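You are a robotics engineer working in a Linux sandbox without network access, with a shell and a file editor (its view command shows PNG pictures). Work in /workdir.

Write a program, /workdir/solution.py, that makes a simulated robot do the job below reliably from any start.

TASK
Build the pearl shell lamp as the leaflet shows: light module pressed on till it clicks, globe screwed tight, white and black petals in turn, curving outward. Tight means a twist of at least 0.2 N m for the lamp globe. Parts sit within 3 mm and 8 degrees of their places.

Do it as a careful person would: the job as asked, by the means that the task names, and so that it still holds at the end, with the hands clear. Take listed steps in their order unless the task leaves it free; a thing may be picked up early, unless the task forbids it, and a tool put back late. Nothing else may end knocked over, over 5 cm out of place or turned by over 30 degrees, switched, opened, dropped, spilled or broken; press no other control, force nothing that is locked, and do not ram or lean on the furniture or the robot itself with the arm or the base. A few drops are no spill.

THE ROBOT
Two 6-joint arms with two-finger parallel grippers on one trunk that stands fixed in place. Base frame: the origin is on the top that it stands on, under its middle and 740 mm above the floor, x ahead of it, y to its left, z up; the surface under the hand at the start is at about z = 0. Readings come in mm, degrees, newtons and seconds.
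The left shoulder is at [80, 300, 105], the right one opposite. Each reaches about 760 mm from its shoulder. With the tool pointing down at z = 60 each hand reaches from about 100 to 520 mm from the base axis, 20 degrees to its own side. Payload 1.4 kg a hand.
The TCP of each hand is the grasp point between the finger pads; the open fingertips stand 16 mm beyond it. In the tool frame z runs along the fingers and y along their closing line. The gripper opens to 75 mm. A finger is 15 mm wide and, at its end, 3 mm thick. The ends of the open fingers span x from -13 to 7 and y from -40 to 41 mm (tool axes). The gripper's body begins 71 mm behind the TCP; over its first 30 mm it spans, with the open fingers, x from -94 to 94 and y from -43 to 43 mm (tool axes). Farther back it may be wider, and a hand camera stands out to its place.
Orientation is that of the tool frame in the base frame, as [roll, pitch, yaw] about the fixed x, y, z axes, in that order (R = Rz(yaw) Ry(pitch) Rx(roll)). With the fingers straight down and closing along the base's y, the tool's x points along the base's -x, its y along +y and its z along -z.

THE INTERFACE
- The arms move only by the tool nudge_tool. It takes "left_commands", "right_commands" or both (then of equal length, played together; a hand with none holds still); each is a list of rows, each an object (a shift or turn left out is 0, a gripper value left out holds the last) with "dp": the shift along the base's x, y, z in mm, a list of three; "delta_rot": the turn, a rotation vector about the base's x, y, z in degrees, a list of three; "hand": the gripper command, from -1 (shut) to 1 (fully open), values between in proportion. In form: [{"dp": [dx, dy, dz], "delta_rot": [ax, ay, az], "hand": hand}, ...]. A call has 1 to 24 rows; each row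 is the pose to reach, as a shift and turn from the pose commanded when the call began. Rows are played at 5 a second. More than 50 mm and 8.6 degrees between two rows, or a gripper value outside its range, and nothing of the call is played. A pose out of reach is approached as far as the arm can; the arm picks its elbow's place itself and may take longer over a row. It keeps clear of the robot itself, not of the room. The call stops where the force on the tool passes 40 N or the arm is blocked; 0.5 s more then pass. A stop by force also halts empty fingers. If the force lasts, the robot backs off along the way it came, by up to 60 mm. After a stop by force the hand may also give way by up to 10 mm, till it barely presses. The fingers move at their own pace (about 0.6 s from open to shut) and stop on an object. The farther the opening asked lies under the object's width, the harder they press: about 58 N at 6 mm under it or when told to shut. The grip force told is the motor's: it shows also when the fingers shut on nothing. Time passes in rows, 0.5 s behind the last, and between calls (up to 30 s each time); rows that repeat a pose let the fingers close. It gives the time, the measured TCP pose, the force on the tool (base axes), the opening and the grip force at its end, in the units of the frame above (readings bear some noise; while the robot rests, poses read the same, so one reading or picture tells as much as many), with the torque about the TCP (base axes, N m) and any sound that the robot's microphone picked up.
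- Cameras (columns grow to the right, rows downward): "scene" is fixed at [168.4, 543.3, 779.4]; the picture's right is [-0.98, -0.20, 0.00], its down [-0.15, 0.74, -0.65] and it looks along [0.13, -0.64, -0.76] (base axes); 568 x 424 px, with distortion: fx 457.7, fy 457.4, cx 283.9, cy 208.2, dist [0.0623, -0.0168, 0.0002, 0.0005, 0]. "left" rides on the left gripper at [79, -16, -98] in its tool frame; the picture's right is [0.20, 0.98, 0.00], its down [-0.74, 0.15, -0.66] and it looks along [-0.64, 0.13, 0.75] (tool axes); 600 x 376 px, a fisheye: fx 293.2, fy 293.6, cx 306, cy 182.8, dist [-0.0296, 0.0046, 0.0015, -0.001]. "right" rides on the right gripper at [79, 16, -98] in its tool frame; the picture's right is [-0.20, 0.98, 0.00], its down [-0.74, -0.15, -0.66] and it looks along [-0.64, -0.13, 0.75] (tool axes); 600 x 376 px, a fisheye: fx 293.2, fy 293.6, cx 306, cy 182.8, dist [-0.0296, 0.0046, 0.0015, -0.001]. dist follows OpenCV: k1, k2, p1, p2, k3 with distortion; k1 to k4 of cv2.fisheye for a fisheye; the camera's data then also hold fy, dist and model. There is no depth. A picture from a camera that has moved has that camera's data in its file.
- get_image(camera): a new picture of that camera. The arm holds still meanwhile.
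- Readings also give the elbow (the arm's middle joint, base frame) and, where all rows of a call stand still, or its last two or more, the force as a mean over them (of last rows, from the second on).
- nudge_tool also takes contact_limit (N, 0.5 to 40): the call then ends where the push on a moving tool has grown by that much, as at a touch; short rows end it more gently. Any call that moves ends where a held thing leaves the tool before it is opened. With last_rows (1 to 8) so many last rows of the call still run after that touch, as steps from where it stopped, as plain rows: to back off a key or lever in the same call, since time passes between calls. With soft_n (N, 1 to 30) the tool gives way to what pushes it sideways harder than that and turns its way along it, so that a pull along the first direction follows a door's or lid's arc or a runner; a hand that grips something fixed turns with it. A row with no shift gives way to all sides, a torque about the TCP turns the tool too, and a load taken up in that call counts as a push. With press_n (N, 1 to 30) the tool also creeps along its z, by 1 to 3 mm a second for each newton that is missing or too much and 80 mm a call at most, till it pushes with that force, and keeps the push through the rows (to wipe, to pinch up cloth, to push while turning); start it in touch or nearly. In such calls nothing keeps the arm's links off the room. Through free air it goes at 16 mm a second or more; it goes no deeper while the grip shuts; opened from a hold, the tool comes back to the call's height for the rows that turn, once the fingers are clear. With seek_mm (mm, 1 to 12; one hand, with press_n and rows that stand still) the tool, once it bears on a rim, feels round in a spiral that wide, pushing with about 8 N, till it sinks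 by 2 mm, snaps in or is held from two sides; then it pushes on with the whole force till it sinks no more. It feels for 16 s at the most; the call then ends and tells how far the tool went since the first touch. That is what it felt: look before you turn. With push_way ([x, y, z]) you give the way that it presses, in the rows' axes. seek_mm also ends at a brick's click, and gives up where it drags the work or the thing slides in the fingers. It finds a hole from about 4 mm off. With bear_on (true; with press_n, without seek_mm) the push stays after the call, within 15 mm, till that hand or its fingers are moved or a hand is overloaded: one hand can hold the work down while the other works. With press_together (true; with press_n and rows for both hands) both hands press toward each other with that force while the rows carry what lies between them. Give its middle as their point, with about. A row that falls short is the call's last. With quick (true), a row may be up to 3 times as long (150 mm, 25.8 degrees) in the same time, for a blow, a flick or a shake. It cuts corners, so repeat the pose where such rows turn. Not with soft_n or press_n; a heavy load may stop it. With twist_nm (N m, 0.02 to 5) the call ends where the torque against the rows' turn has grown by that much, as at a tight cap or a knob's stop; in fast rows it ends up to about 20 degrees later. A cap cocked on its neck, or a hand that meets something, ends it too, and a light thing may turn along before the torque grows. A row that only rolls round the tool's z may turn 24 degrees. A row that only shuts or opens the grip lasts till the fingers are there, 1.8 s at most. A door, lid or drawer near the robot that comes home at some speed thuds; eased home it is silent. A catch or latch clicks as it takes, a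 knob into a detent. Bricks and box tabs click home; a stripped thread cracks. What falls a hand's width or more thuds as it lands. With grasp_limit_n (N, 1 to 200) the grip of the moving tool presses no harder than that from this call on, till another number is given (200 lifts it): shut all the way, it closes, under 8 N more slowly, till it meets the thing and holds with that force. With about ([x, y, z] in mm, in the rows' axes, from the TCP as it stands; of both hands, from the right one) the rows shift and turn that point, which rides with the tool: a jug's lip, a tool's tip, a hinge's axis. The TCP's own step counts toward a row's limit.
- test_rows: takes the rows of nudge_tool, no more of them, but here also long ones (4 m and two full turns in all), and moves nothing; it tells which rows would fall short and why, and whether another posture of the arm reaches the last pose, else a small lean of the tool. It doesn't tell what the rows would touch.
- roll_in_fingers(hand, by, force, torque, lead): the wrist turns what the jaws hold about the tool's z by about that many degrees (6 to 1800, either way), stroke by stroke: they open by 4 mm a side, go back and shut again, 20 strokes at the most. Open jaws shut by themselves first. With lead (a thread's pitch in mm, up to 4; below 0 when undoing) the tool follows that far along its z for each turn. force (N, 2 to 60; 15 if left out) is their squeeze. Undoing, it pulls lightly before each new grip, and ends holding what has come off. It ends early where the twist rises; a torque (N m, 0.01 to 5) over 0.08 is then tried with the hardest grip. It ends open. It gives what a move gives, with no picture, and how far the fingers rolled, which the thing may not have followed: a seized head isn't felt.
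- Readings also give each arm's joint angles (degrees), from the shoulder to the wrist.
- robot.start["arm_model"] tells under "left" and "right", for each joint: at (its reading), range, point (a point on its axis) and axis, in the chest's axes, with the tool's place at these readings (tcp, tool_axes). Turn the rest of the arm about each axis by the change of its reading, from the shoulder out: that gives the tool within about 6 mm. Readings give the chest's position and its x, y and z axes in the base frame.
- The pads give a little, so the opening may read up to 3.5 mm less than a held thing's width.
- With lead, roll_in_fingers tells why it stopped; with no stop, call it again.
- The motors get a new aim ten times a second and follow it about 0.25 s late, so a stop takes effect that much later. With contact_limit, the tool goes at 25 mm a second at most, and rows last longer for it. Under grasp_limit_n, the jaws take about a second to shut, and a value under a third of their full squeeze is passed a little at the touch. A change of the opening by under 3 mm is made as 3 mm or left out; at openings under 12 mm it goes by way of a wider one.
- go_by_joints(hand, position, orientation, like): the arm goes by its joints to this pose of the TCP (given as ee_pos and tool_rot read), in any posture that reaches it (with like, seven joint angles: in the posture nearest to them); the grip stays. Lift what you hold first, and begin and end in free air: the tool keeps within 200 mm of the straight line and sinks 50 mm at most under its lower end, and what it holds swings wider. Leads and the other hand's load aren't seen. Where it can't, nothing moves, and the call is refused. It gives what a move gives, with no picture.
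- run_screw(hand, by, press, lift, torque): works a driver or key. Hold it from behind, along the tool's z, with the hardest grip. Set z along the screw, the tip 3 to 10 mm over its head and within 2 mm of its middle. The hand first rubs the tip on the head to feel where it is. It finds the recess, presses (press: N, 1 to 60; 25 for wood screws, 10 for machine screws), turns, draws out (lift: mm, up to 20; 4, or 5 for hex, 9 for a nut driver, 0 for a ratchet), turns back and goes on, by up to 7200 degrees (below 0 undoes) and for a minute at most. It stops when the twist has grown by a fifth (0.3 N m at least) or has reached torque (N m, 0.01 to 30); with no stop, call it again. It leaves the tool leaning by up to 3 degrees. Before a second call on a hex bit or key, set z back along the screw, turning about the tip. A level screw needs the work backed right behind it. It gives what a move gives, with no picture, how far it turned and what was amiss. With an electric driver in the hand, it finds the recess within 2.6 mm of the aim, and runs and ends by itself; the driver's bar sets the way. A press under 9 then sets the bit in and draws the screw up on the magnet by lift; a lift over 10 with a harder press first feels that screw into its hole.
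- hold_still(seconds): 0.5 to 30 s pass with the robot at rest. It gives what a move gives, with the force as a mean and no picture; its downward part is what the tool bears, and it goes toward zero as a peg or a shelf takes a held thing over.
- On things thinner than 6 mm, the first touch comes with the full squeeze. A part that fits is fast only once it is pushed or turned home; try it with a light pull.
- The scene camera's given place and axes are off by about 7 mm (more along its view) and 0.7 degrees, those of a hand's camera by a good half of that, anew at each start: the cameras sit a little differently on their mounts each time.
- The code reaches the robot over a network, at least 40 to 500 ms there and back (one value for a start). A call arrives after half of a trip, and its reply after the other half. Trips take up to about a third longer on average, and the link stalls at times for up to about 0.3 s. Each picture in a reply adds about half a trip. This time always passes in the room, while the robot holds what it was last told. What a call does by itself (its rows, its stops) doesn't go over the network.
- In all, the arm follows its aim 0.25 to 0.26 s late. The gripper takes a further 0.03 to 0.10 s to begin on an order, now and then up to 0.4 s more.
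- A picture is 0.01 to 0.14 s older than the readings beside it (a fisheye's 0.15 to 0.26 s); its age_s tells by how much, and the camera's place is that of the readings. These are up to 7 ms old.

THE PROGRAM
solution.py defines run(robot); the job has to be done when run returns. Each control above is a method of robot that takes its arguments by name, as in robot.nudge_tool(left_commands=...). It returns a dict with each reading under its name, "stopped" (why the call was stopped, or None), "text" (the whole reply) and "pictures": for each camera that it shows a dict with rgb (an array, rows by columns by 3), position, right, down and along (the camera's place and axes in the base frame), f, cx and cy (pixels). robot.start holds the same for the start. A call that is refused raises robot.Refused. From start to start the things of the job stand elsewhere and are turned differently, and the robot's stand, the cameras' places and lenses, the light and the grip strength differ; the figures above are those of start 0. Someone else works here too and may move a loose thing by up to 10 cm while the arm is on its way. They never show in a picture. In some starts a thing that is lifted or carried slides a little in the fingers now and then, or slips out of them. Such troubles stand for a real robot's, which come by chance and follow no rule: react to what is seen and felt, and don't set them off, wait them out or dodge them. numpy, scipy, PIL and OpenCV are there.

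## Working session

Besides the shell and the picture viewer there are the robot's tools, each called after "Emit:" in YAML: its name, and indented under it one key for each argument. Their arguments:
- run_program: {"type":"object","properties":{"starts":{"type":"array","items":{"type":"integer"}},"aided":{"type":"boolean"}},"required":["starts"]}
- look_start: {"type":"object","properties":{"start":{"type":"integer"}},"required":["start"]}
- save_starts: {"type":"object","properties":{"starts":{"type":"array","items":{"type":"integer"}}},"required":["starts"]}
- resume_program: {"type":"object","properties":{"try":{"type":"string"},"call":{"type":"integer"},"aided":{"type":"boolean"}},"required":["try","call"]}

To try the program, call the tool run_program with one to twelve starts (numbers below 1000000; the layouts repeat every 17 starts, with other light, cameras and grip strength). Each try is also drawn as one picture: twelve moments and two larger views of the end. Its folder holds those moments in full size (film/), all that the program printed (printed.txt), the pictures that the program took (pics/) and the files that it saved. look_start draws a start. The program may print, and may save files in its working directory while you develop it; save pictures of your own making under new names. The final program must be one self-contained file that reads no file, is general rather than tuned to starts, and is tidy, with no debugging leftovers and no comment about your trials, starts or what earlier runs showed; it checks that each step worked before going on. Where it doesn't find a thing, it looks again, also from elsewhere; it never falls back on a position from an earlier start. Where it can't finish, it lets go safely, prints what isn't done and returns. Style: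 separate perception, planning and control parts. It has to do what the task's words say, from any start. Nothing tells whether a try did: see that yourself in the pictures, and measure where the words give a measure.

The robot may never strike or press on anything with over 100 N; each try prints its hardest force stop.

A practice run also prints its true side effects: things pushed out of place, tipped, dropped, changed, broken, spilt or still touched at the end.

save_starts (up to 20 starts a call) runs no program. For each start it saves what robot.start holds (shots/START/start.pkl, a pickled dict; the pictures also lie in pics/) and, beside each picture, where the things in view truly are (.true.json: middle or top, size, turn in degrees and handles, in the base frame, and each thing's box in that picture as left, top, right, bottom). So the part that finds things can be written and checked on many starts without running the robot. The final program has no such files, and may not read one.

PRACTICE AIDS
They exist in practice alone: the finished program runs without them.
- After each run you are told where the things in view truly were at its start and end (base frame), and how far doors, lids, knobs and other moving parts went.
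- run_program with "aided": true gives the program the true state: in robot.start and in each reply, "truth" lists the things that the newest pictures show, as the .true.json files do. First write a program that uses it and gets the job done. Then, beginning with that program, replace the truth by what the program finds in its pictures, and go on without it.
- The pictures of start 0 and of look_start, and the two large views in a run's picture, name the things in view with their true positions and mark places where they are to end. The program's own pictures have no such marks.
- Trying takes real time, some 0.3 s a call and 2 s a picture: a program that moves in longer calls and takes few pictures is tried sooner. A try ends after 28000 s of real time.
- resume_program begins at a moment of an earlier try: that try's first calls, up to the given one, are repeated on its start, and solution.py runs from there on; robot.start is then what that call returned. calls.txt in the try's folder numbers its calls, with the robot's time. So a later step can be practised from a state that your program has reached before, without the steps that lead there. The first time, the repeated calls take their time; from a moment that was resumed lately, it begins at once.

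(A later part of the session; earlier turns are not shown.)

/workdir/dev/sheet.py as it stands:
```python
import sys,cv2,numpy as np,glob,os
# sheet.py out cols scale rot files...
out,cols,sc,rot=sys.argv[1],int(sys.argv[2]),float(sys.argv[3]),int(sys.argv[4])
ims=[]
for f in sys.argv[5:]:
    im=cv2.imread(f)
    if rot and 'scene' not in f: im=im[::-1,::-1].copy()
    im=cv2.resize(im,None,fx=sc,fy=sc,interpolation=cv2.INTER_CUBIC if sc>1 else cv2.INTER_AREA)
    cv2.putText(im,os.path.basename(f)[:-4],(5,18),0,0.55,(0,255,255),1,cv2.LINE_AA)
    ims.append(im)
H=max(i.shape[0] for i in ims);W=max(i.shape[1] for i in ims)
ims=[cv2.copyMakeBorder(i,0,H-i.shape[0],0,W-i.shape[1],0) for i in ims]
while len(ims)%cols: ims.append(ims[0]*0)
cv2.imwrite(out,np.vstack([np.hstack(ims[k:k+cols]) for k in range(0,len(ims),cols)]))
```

```bash
cd /workdir; ls; ls dev runs; cat dev/lib.py
```

```text
dev
pics
runs
shots
solution.py
start0
view
dev:
__pycache__
cal.py
cal2.py
cal3.py
cal4.py
cal5.py
cal_30.pkl
cal_49.pkl
feas.py
hull.py
hullplan.pkl
kin.py
lib.py
mkcal.py
mont.py
o.sh
petal.npy
petfit.py
planhull.py
prof.py
sheet.py

runs:
002_start1
003_start7
004_start7
005_start7
006_start13
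006_start30
007_start30
008_start30
009_start30
009_start49
010_start30
011_start30
012_start30
013_start30
import numpy as np, pickle, cv2
from scipy.spatial.transform import Rotation as Rot
SIDE={'left':1.,'right':-1.}
def rx(a): return Rot.from_euler('x',a,degrees=True).as_matrix()
def ry(a): return Rot.from_euler('y',a,degrees=True).as_matrix()
def rz(a): return Rot.from_euler('z',a,degrees=True).as_matrix()
T0=np.array([[0,0,1.],[0,1,0],[-1,0,0]])
LO=np.array([-148,-88,2,-88,2,-118.]); HI=np.array([173,118,175,88,178,118.])
def fk(h,q,full=False):
    s=SIDE[h]
    R=rz(-s*q[0]); p=np.array([60,300*s,105.])+R@[20,0,0]; pts=[p]
    R=R@ry(q[1]); p=p+R@[0,0,264.]; pts.append(p)
    R=R@ry(q[2]-90); p=p+R@[245,0,60.]; pts.append(p)
    R=R@ry(q[3]); p=p+R@[74,0,0.]; pts.append(p)
    R=R@rz(s*(q[4]-90))@rx(-s*q[5]); p=p+R@[166.3,0,-44.]
    return (p,R@T0,pts) if full else (p,R@T0)
def ik(h,p,R):
    s=SIDE[h]
    W=p-166.3*R[:,2]-44*R[:,0]-[60,300*s,105]
    a=np.degrees(np.arctan2(W[1],W[0]))
    M=rz(-a)@R@T0.T
    z=M[:,0]
    q6=np.degrees(np.arcsin(np.clip(z[1],-1,1))); pit=np.degrees(np.arctan2(-z[2],z[0]))
    if pit<-90: pit+=360
    N=rz(-q6)@ry(-pit)@M
    roll=np.degrees(np.arctan2(N[2,1],N[1,1]))
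    r=np.hypot(W[0],W[1])-20-74*np.cos(np.radians(pit)); zz=W[2]+74*np.sin(np.radians(pit))
    L1,L2=264.,np.hypot(245,60); d=np.hypot(r,zz)
    c=(d*d-L1*L1-L2*L2)/(2*L1*L2)
    if abs(c)>1: return None
    b=np.arccos(c)
    q2=np.degrees(np.arctan2(r,zz)-np.arctan2(L2*np.sin(b),L1+L2*np.cos(b)))
    q4=np.degrees(b+np.arctan2(60,245))
    return np.array([-s*a,q2,q4,pit-q2-(q4-90),90+s*q6,-s*roll])
def margin(q): return -99 if q is None else float(np.min(np.minimum(q-LO,HI-q)))
def pose(r,h): return np.array(r[h+'_ee_pos']),Rot.from_euler('xyz',r[h+'_tool_rot'],degrees=True).as_matrix()
def joints(r,h): return np.delete(np.array(r[h+'_joint angles']),2)
D=np.diag([-1.,1,-1])
def ori(yaw,pitch,roll=0): return rz(yaw)@ry(-pitch)@D@rz(roll)
def eul(R): return [float(x) for x in Rot.from_matrix(R).as_euler('xyz',degrees=True)]
def rv(R): return Rot.from_matrix(R).as_rotvec(degrees=True)
def rm(v): return Rot.from_rotvec(v,degrees=True).as_matrix()
if __name__=='__main__':
    d=pickle.load(open('/workdir/shots/0/start.pkl','rb'))
    for h in SIDE:
        p,R=pose(d,h); q=joints(d,h); print(p,fk(h,q)[0],rv(R.T@fk(h,q)[1]),q,ik(h,p,R))
        q=np.array([20,30,80,40,60,50.]); print(ik(h,*fk(h,q)))
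    for z in (20,60,80,110,140):
      for pit in (0,10,20,30,45,60,90):
        rs=[r for r in range(50,800,5) if margin(ik('left',np.array([60.+r,300,z]),ori(0,pit)))>1]
        print(z,pit,rs[0] if rs else None,rs[-1] if rs else None,end=' | ')
      print()
def dgo(robot,h,p,R):
    p=np.array(p,float); q=ik(h,p,R)
    if q is None: print('no ik',p); return None
    try:
        r=robot.go_by_joints(hand=h,position=list(map(float,p)),orientation=eul(R))
        pp,RR=pose(r,h)
        print(r['time_s'],r['stopped'],'q',np.round(q,1),np.round(joints(r,h)-q,1),'err',np.round(pp-p,1),np.round(rv(RR@R.T),1),r[h+'_ft_force'])
        return r
    except robot.Refused as e: print('refused',e,np.round(q,1))
class Log:
    """wraps robot, records all calls"""
    def __init__(s,robot): s.r=robot; s.start=robot.start; s.Refused=robot.Refused; s.log=[('start',{},robot.start)]
    def __getattr__(s,n):
        f=getattr(s.r,n)
        def g(**k):
            r=f(**k); s.log.append((n,k,r)); return r
        return g
    def save(s): pickle.dump(s.log,open('log.pkl','wb'))
class Arm:
    def __init__(s,robot,h):
        s.robot=robot; s.h=h; s.r=robot.start; s.sync()
    def sync(s): s.p,s.R=pose(s.r,s.h)
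    def jump(s,q):
        p,R=fk(s.h,q); s.r=s.robot.go_by_joints(hand=s.h,position=list(map(float,p)),orientation=eul(R)); s.p,s.R=p,R
    def rows(s,poses,hand=None,**k):
        for i in range(0,len(poses),24):
            ch=poses[i:i+24]
            rows=[{'dp':[float(x) for x in p-s.p],'delta_rot':[float(x) for x in rv(R@s.R.T)]} for p,R in ch]
            if hand is not None:
                for r in rows: r['hand']=hand
            s.r=s.robot.nudge_tool(**{s.h+'_commands':rows},**k)
            if s.r['stopped']:
                print('stopped:',s.r['stopped']); s.sync(); return False
            s.p,s.R=ch[-1]
        return True
    def toq(s,q,mm=40,deg=7.5,**k):
        q0=ik(s.h,s.p,s.R); n=1
        while True:
            P=[fk(s.h,q0+(q-q0)*i/n) for i in range(n+1)]
            if all(np.linalg.norm(a[0]-b[0])<mm and np.linalg.norm(rv(a[1]@b[1].T))<deg for a,b in zip(P,P[1:])): break
            n+=1
        return s.rows(P[1:],**k)
    def line(s,p,R=None,mm=30,deg=7.5,hold=0,**k):
        R=s.R if R is None else R; p=np.array(p,float); v=rv(R@s.R.T)
        n=int(max(np.linalg.norm(p-s.p)/mm,np.linalg.norm(v)/deg))+1
        return s.rows([(s.p+(p-s.p)*i/n,rm(v*i/n)@s.R) for i in range(1,n+1)]+[(p,R)]*hold,**k)
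    def grip(s,v,**k): return s.rows([(s.p,s.R)],hand=v,**k)
    def look(s): return s.robot.get_image(camera=s.h)['pictures'][s.h]
    @property
    def q(s): return joints(s.r,s.h)
    @property
    def meas(s): return pose(s.r,s.h)
    def say(s,t=''):
        p,R=s.meas; r=s.r; h=s.h
        print(t,'t',r['time_s'],'p',p,'err',np.round(p-s.p,1),np.round(rv(R@s.R.T),1),'F',r[h+'_ft_force'],r[h+'_moment'],'gap',r[h+'_finger_gap'],r[h+'_finger_force'],{k:v for k,v in r.items() if k not in KNOWN and v is not None and 'allow' not in k})
KNOWN={'text','time_s','chest position','chest axes','truth','pictures','arm_model'}|{h+'_'+k for h in SIDE for k in ('ee_pos','tool_rot','ft_force','moment','finger_gap','finger_force','joint angles','elbow')}
def campose(pic): return np.array(pic['position']),np.array([pic['right'],pic['down'],pic['along']]).T
def proj_c(pic,X):
    X=np.asarray(X,float); k=pic['dist']
    if pic['model']=='fisheye':
        r=np.hypot(X[...,0],X[...,1]); t=np.arctan2(r,X[...,2]); t2=t*t
        s=t*(1+t2*(k[0]+t2*(k[1]+t2*(k[2]+t2*k[3]))))/np.maximum(r,1e-9)
        return np.stack([pic['f']*X[...,0]*s+pic['cx'],pic['fy']*X[...,1]*s+pic['cy']],-1)
    x=X[...,0]/X[...,2];y=X[...,1]/X[...,2];r2=x*x+y*y;s=1+r2*(k[0]+r2*(k[1]+r2*k[4]))
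    return np.stack([pic['f']*(x*s+2*k[2]*x*y+k[3]*(r2+2*x*x))+pic['cx'],pic['fy']*(y*s+k[2]*(r2+2*y*y)+2*k[3]*x*y)+pic['cy']],-1)
def ray_c(pic,uv):
    uv=np.asarray(uv,float); k=pic['dist']; x=(uv[...,0]-pic['cx'])/pic['f']; y=(uv[...,1]-pic['cy'])/pic['fy']
    d=np.maximum(np.hypot(x,y),1e-9); t=d.copy()
    if pic['model']=='fisheye':
        for _ in range(8): t2=t*t; t=d/(1+t2*(k[0]+t2*(k[1]+t2*(k[2]+t2*k[3]))))
    else:
        for _ in range(8): t2=t*t; t=d/(1+t2*(k[0]+t2*k[1]))
        t=np.arctan(t)
    return np.stack([x/d*np.sin(t),y/d*np.sin(t),np.cos(t)],-1)
def mount(start,h):
    p,R=pose(start,h); c,C=campose(start['pictures'][h]); return R.T@(c-p),R.T@C
def harness(main):
    def run(robot):
        import sys,contextlib,traceback
        robot=Log(robot); np.set_printoptions(precision=2,suppress=True,linewidth=200)
        with open('out.txt','w') as f, contextlib.redirect_stdout(f):
            try: main(robot)
            except Exception: traceback.print_exc(file=f); traceback.print_exc()
            finally: robot.save()
    return run
def thing(r,name): return [t for t in r['truth'] if name in t['name']]
import os,re
def startno(): return int(re.search(r'start(\d+)',os.getcwd()).group(1))
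class CArm(Arm):
    """poses are true poses"""
    def __init__(s,robot,h,cal=None):
        s.cal=(cal or pickle.load(open(f'/workdir/dev/cal_{startno()}.pkl','rb')))[h]; Arm.__init__(s,robot,h)
    def true(s,p,R):
        p,R=fk(s.h,ik(s.h,p,R)+s.cal['dq']); return p+s.cal['t'],R
    def qof(s,p,R):
        q=ik(s.h,np.array(p,float)-s.cal['t'],R); return None if q is None else q-s.cal['dq']
    def read(s,p,R): return fk(s.h,s.qof(p,R))
    @property
    def at(s): return s.true(*s.meas)
    @property
    def aim(s): return s.true(s.p,s.R)
    def go(s,p,R,**k):
        q=s.qof(p,R); assert margin(q)>0,(q,p); return s.toq(q,**k)
    def lin(s,p,R=None,mm=30,deg=7.5,hold=0,**k):
        p0,R0=s.aim; R=R0 if R is None else R; p=np.array(p,float); v=rv(R@R0.T)
        n=int(max(np.linalg.norm(p-p0)/mm,np.linalg.norm(v)/deg))+1
        P=[s.read(p0+(p-p0)*i/n,rm(v*i/n)@R0) for i in range(1,n+1)]
        return s.rows(P+P[-1:]*hold,**k)
    def rest(s,n=2): return s.rows([(s.p,s.R)]*n)
    def settle(s,p,R,tol=1.0,n=4):
        p=np.array(p,float)
        for i in range(n):
            s.rest(); e=p-s.at[0]
            if np.linalg.norm(e)<tol: break
            s.lin(s.aim[0]+0.8*e,R)
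    def look(s):
        pic=Arm.look(s); c,C=campose(pic); mt=s.cal['mt']; R=Rot.from_matrix(C@mt[1].T).as_matrix(); p,R=s.true(c-R@mt[0],R)
        pic['c']=p+R@s.cal['c']; pic['C']=R@s.cal['C']; pic['p']=p; pic['R']=R; pic['h']=s.h; return pic
    def say(s,t=''):
        p,R=s.at; r=s.r; h=s.h
        print(t,'t',r['time_s'],'p',p.round(1),'err',np.round(p-s.aim[0],1),np.round(rv(R@s.aim[1].T),1),'F',r[h+'_ft_force'],r[h+'_moment'],'gap',r[h+'_finger_gap'],r[h+'_finger_force'],{k:v for k,v in r.items() if k not in KNOWN and v is not None and 'allow' not in k})
def brief(r,name): return [(t['centre'],t['yaw'],t['tilt']) for t in thing(r,name)]
def pics(run): return [r['pictures'][k['camera']] for n,k,r in pickle.load(open(f'/workdir/runs/{run}/log.pkl','rb')) if n=='get_image']
def P2(pic,X): return proj_c(pic,(np.asarray(X,float)-pic['c'])@pic['C'])
def samp(im,uv,m=cv2.INTER_LINEAR):
    sh=uv.shape[:-1]; u=uv.reshape(-1,sh[-1],2).astype(np.float32)
    return cv2.remap(im,u[...,0],u[...,1],m).reshape(sh+im.shape[2:])
def zoom(pic,X,mm=130,n=300):
    d=np.array(X,float)-pic['c']; d/=np.linalg.norm(d); r=np.cross(d,[0,0,1]); r/=np.linalg.norm(r); dn=np.cross(d,r)
    g=np.linspace(-mm/2,mm/2,n); return samp(pic['rgb'],P2(pic,X+g[None,:,None]*r+g[:,None,None]*dn),cv2.INTER_CUBIC)
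def sheet(ims,cols,fn='a'):
    ims=list(ims)
    while len(ims)%cols: ims.append(ims[0]*0)
    cv2.imwrite(f'/workdir/view/{fn}.png',np.vstack([np.hstack(ims[k:k+cols]) for k in range(0,len(ims),cols)])[...,::-1])
```

```bash
cd /workdir; cat solution.py; cat dev/cal.py dev/mkcal.py dev/o.sh; ls runs/013_start30 runs/013_start30/pics
```

```text
import sys; sys.path.insert(0,'/workdir/dev')
from lib import *
def main(robot):
    a=CArm(robot,'left'); b=CArm(robot,'right'); B=np.array([305,54,0.]); Z=np.array([0,0,1.])
    def T(n): print('     ',n,brief(a.r,n))
    b.go([330,-110,110],ori(80,25))
    c=np.array([284,215,0.]); R=ori(-20,0)
    a.go(c+90*Z,R,hand=0.3); a.settle(c+70*Z,R); a.lin(a.aim[0]-32*Z); a.rest(); a.say('at batt'); a.look()
    a.grip(-1,grasp_limit_n=25); a.say('grip'); T('battery'); a.look()
    a.lin(a.aim[0]+85*Z); R=ori(-45,0); a.go(B+120*Z,R); a.settle(B+107*Z,R); a.say('above'); T('battery'); a.look(); b.look()
    a.lin(a.aim[0]+[2.5,0,0]); a.say('off')
    a.rows([(a.p,a.R)]*3,press_n=10,seek_mm=5); a.say('seek'); print(a.r['text'][-500:]); T('battery'); a.look(); b.look(); a.sync()
    a.grip(0.2); a.say('open'); T('battery'); a.lin(a.aim[0]+40*Z); T('battery'); a.look()
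    a.go([330,230,130],ori(-80,10))
    a,b=b,a
    c=np.array([199,-139,0.]); R=ori(50,0)
    a.go(c+90*Z,R,hand=0.5); a.settle(c+50*Z,R); a.lin(a.aim[0]-30*Z); a.rest(); a.say('at mod'); a.look()
    a.grip(-1,grasp_limit_n=200); a.say('grip'); T('module'); a.look()
    a.lin(a.aim[0]+110*Z); R=ori(55,0,60); a.go(B+120*Z,R); a.settle(B+112*Z,R); a.say('above'); T('module'); a.look(); b.look()
    for n in (6,10,15,20,25,30):
        a.rows([(a.p,a.R)]*6,press_n=n); a.say(n); T('module'); a.sync()
        if 'click' in a.r['text']: break
    a.look(); b.look()
    a.grip(0.5); a.lin(a.aim[0]+25*Z); T('module'); T('battery'); a.look(); b.look()
run=harness(main)
from lib import *
from scipy.optimize import least_squares
import sys
def slots(pic):
    im=pic['rgb'].astype(np.float32); r=cv2.GaussianBlur(im[...,0],(0,0),0.6)
    k=cv2.getStructuringElement(cv2.MORPH_ELLIPSE,(19,19))
    bg=cv2.morphologyEx(r,cv2.MORPH_CLOSE,k); d=1-r/np.maximum(bg,1)
    n,L,st,ce=cv2.connectedComponentsWithStats((d>0.4).astype(np.uint8))
    out=[]
    for i in range(1,n):
        x,y,w,h,a=st[i]
        if a<8 or a>900 or x<4 or y<4 or x+w>596 or y+h>372: continue
        sl=np.s_[y-4:y+h+4,x-4:x+w+4]; m=(L[sl]==i).astype(np.uint8)
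        m1=cv2.dilate(m,np.ones((3,3),np.uint8)); m2=cv2.dilate(m,np.ones((5,5),np.uint8)); ring=(cv2.dilate(m,np.ones((7,7),np.uint8))>0)&(m2==0)
        c=im[sl][ring]; ok=(c[:,0]>1.3*c[:,1])&(c[:,1]>1.15*c[:,2])
        if ok.mean()<0.75: continue
        v=r[sl]; hi=np.median(v[ring]); lo=np.percentile(v[m>0],40)
        wt=np.clip((hi-v)/(hi-lo),0,1); wt=np.clip((wt-0.2)/0.6,0,1)*m1
        yy,xx=np.mgrid[sl]; out.append([(wt*xx).sum()/wt.sum(),(wt*yy).sum()/wt.sum(),wt.sum()])
    return np.array(out).reshape(-1,3)
def load(run):
    log=pickle.load(open(f'/workdir/runs/{run}/log.pkl','rb')); out=[]; last=log[0][2]; prev=last
    for n,k,r in log[1:]:
        if n=='get_image': out.append((k['camera'],r['pictures'][k['camera']],last,prev))
        elif 'time_s' in r: prev,last=last,r
    return log[0][2],out
def hexa(B,yaw,rad=60,z=38): 
    a=np.radians(yaw+60*np.arange(6)); return np.c_[B[0]+rad*np.cos(a),B[1]+rad*np.sin(a),np.full(6,z)]
def match(pic,S,B,yaw):
    c,C=campose(pic); d=ray_c(pic,S[:,:2])@C.T; P=c+d*((38-c[2])/d[:,2])[:,None]
    ok=(d[:,2]<0)&(np.linalg.norm(P[:,:2]-B[:2],axis=1)<110); S=S[ok]; H=hexa(B,yaw); U=proj_c(pic,(H-c)@C); best=None
    for i in range(len(S)):
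        for j in range(6):
            if np.linalg.norm(S[i,:2]-U[j])>45: continue
            Dm=np.linalg.norm((U+S[i,:2]-U[j])[:,None]-S[None,:,:2],axis=2); sc=np.minimum(Dm.min(1),14).sum()
            if best is None or sc<best[0]: best=(sc,[(k,S[Dm[k].argmin(),:2]) for k in range(6) if Dm[k].min()<14])
    return best[1] if best else []
if __name__=='__main__':
  for run in sys.argv[1:]:
    st,V=load(run); t=[t for t in st['truth'] if t['name']=='lamp base'][0]; B=np.array(t['centre']); data=[]
    for h,pic,r,prev in V:
        S=slots(pic); best=max((match(pic,S,B,t['yaw']+o) for o in (0,)),key=len)
        if len(best)<5: print(h,len(best),end='; '); continue
        c,C=campose(pic); H=hexa(B,t['yaw']); idx=[b[0] for b in best]; uv=np.array([b[1] for b in best])
        f=lambda x:(proj_c(pic,(H[idx]-c-x[:3])@(rm(x[3:])@C))-uv).ravel()
        s=least_squares(f,np.zeros(6)); e=np.sqrt(np.mean(s.fun**2))
        if e<0.6: data.append((h,{k:v for k,v in pic.items() if k!='rgb'},r,prev,idx,uv))
        if len(data)%6==0: print(h,len(best),np.round(s.x,1),round(e,2))
    print(len(data),'of',len(V)); pickle.dump((st,data),open(f'/workdir/runs/{run}/cal.pkl','wb'))
from cal2 import *
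np.set_printoptions(precision=2,suppress=True,linewidth=200)
for run in sys.argv[1:]:
    B,yaw,out=pickle.load(open(f'/workdir/runs/{run}/cal2.pkl','rb')); H=hexa(B,yaw,60,40); res={}
    for h in SIDE:
        mt,Ds=out[h]
        def f(y):
            x=np.r_[y[:12],np.zeros(18)]; return np.concatenate([(proj_c(d['pic'],(H[d['idx']]-c-y[12:])@C)-d['uv']).ravel() for d in Ds for c,C in [model(h,d,x,mt)]]+[y/np.r_[1,1,1,2,2,4,5,5,5,1,1,1,7,7,7]])
        s=least_squares(f,np.zeros(15)); y=s.x; print(h,y,np.sqrt(np.mean(s.fun**2)))
        res[h]=dict(dq=y[:6],t=y[12:],c=mt[0]+y[6:9],C=rm(y[9:12])@mt[1],mt=mt)
    pickle.dump(res,open('/workdir/dev/cal_%s.pkl'%run.split('start')[1],'wb'))
#!/bin/bash
cat $(ls -d /workdir/runs/* | tail -1)/out.txt | sed -E "s/  */ /g; s/'(left|right)_mean force': \[[^]]*\],? ?//g; s/\{\}//"
runs/013_start30:
calls.txt
film
film.png
log.pkl
out.txt
pics
printed.txt
solution.py

runs/013_start30/pics:
000_left.json
000_left.png
000_right.json
000_right.png
000_scene.json
000_scene.png
016_left.json
016_left.png
019_left.json
019_left.png
031_left.json
031_left.png
032_right.json
032_right.png
036_left.json
036_left.png
037_right.json
037_right.png
040_left.json
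040_left.png
056_right.json
056_right.png
059_right.json
059_right.png
```

```bash
cd /workdir; cat runs/013_start30/out.txt | cut -c1-400; python3 dev/sheet.py view/a.png 3 1 1 runs/013_start30/pics/0{16_left,19_left,31_left,32_right,36_left,37_right,40_left,56_right,59_right}.png
```

```text
at batt t 17.9 p [282.7 215.9  40.6] err [-0.5  0.3  2.8] [ 0.2 -0.   0.1] F [0.0, 0.1, 1.7] [0.05, 0.0, 0.02] gap 48.9 0.1 {'left_mean force': [-0.69, 0.29, 2.01], 'right_mean force': [2.25, 0.9, 0.27]}
grip t 20.9 p [282.2 215.5  40.2] err [-1.  -0.2  2.4] [ 0.3  0.1 -0.1] F [4.6, -1.0, 4.1] [0.0, 0.03, 0.02] gap 27.0 22.4 {'left_mean force': [0.29, 0.42, 2.3], 'right_mean force': [2.06, 0.65, 0.39]}
      battery [([284.0, 214.0, 20.0], 153.0, 0)]
above t 33.8 p [304.7  53.6 106.6] err [-1.5 -0.8  0.9] [0.1 0.1 0.3] F [0.2, 0.4, 1.1] [0.01, 0.06, 0.04] gap 27.0 21.6 {'left_mean force': [0.02, -0.65, 1.31], 'right_mean force': [1.4, 0.51, 0.23]}
      battery [([306.0, 50.0, 85.0], 128.0, 0)]
off t 36.2 p [307.7  52.6 106.4] err [-1.1 -1.8  0.7] [-0.   0.1  0.4] F [-5.8, 3.9, -2.2] [0.03, 0.03, 0.09] gap 27.0 21.1 {}
seek t 54.0 p [309.2  56.1 102.7] err [ 0.5  1.7 -3. ] [0.6 3.1 0.9] F [-1.5, -2.8, 9.3] [0.06, -0.08, 0.03] gap 27.0 21.3 {'left_mean force': [-1.59, 0.61, 9.46], 'left hand out of reach, approached as far as the arm can': "row 3 (row 3: the arm would meet the robot's body; short by 0.0 mm and 0.0 degrees)", 'right_mean force': [0.8, 0.43, 0.12], 'the left tool went since the first touch': [1.5, 
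: [-175.6, 24.8, -92.6]
right_ft_force: [0.7, -0.1, 0.4]
right_mean force: [0.8, 0.43, 0.12]
right_moment: [-0.02, 0.04, -0.03]
right_finger_gap: 75.0
right_finger_force: 0.2
right_joint angles: [32.6, 2.6, 0.0, 105.0, 53.8, 72.7, -51.0]
right_elbow: [86.8, -283.0, 369.0]
left joints allow a turn about the tool's z of: [10.0, -120.0]
the left tool went since the first touch: [1.5, 1.4, -0.2]
chest position: [0.1, -0.1, 105.3]
chest axes: [[1.0, 0.0, 0.0001], [0.0, 1.0, 0.0], [-0.0001, 0.0, 1.0]]
      battery [([308.0, 51.0, 82.0], 127.0, 2)]
open t 56.6 p [321.3  52.4  99.7] err [12.  -3.7 -3. ] [-0.8 -2.9 -0.7] F [-0.3, -0.3, 1.9] [-0.04, 0.07, 0.04] gap 45.0 0.1 {'left_mean force': [-1.03, -0.57, 3.5], 'right_mean force': [0.36, 0.26, -0.02]}
      battery [([299.0, 59.0, 75.0], 126.0, 44)]
      battery [([299.0, 59.0, 75.0], 126.0, 44)]
at mod t 75.8 p [ 198.6 -139.1   18.9] err [-0.9 -0.2  0.2] [0.1 0.4 0.1] F [1.0, -1.0, 2.3] [0.0, 0.07, 0.01] gap 56.1 0.0 {'left_mean force': [0.38, 0.05, 0.17], 'right_mean force': [-0.18, -0.29, 2.04]}
grip t 78.3 p [ 198.1 -139.1   18.4] err [-1.4 -0.3 -0.3] [-0.1  0.3  0.3] F [3.4, 2.6, 1.3] [0.04, 0.09, 0.03] gap 35.1 57.2 {'left_mean force': [0.28, 0.02, 0.12], 'right_mean force': [0.77, 0.83, 1.47]}
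      module [([199.0, -139.0, 12.0], 4.0, 0)]
Traceback (most recent call last):
  File "/workdir/dev/lib.py", line 134, in run
    try: main(robot)
         ~~~~^^^^^^^
  File "solution.py", line 19, in main
    a.lin(a.aim[0]+110*Z); R=ori(55,0,60); a.go(B+120*Z,R); a.settle(B+112*Z,R); a.say('above'); T('module'); a.look(); b.look()
                                           ~~~~^^^^^^^^^^^
  File "/workdir/dev/lib.py", line 155, in go
    q=s.qof(p,R); assert margin(q)>0,(q,p); return s.toq(q,**k)
                         ^^^^^^^^^^^
AssertionError: (array([51.58, 46.66, 39.19, 92.65, 90.49, 49.93]), array([305.,  54., 120.]))
```

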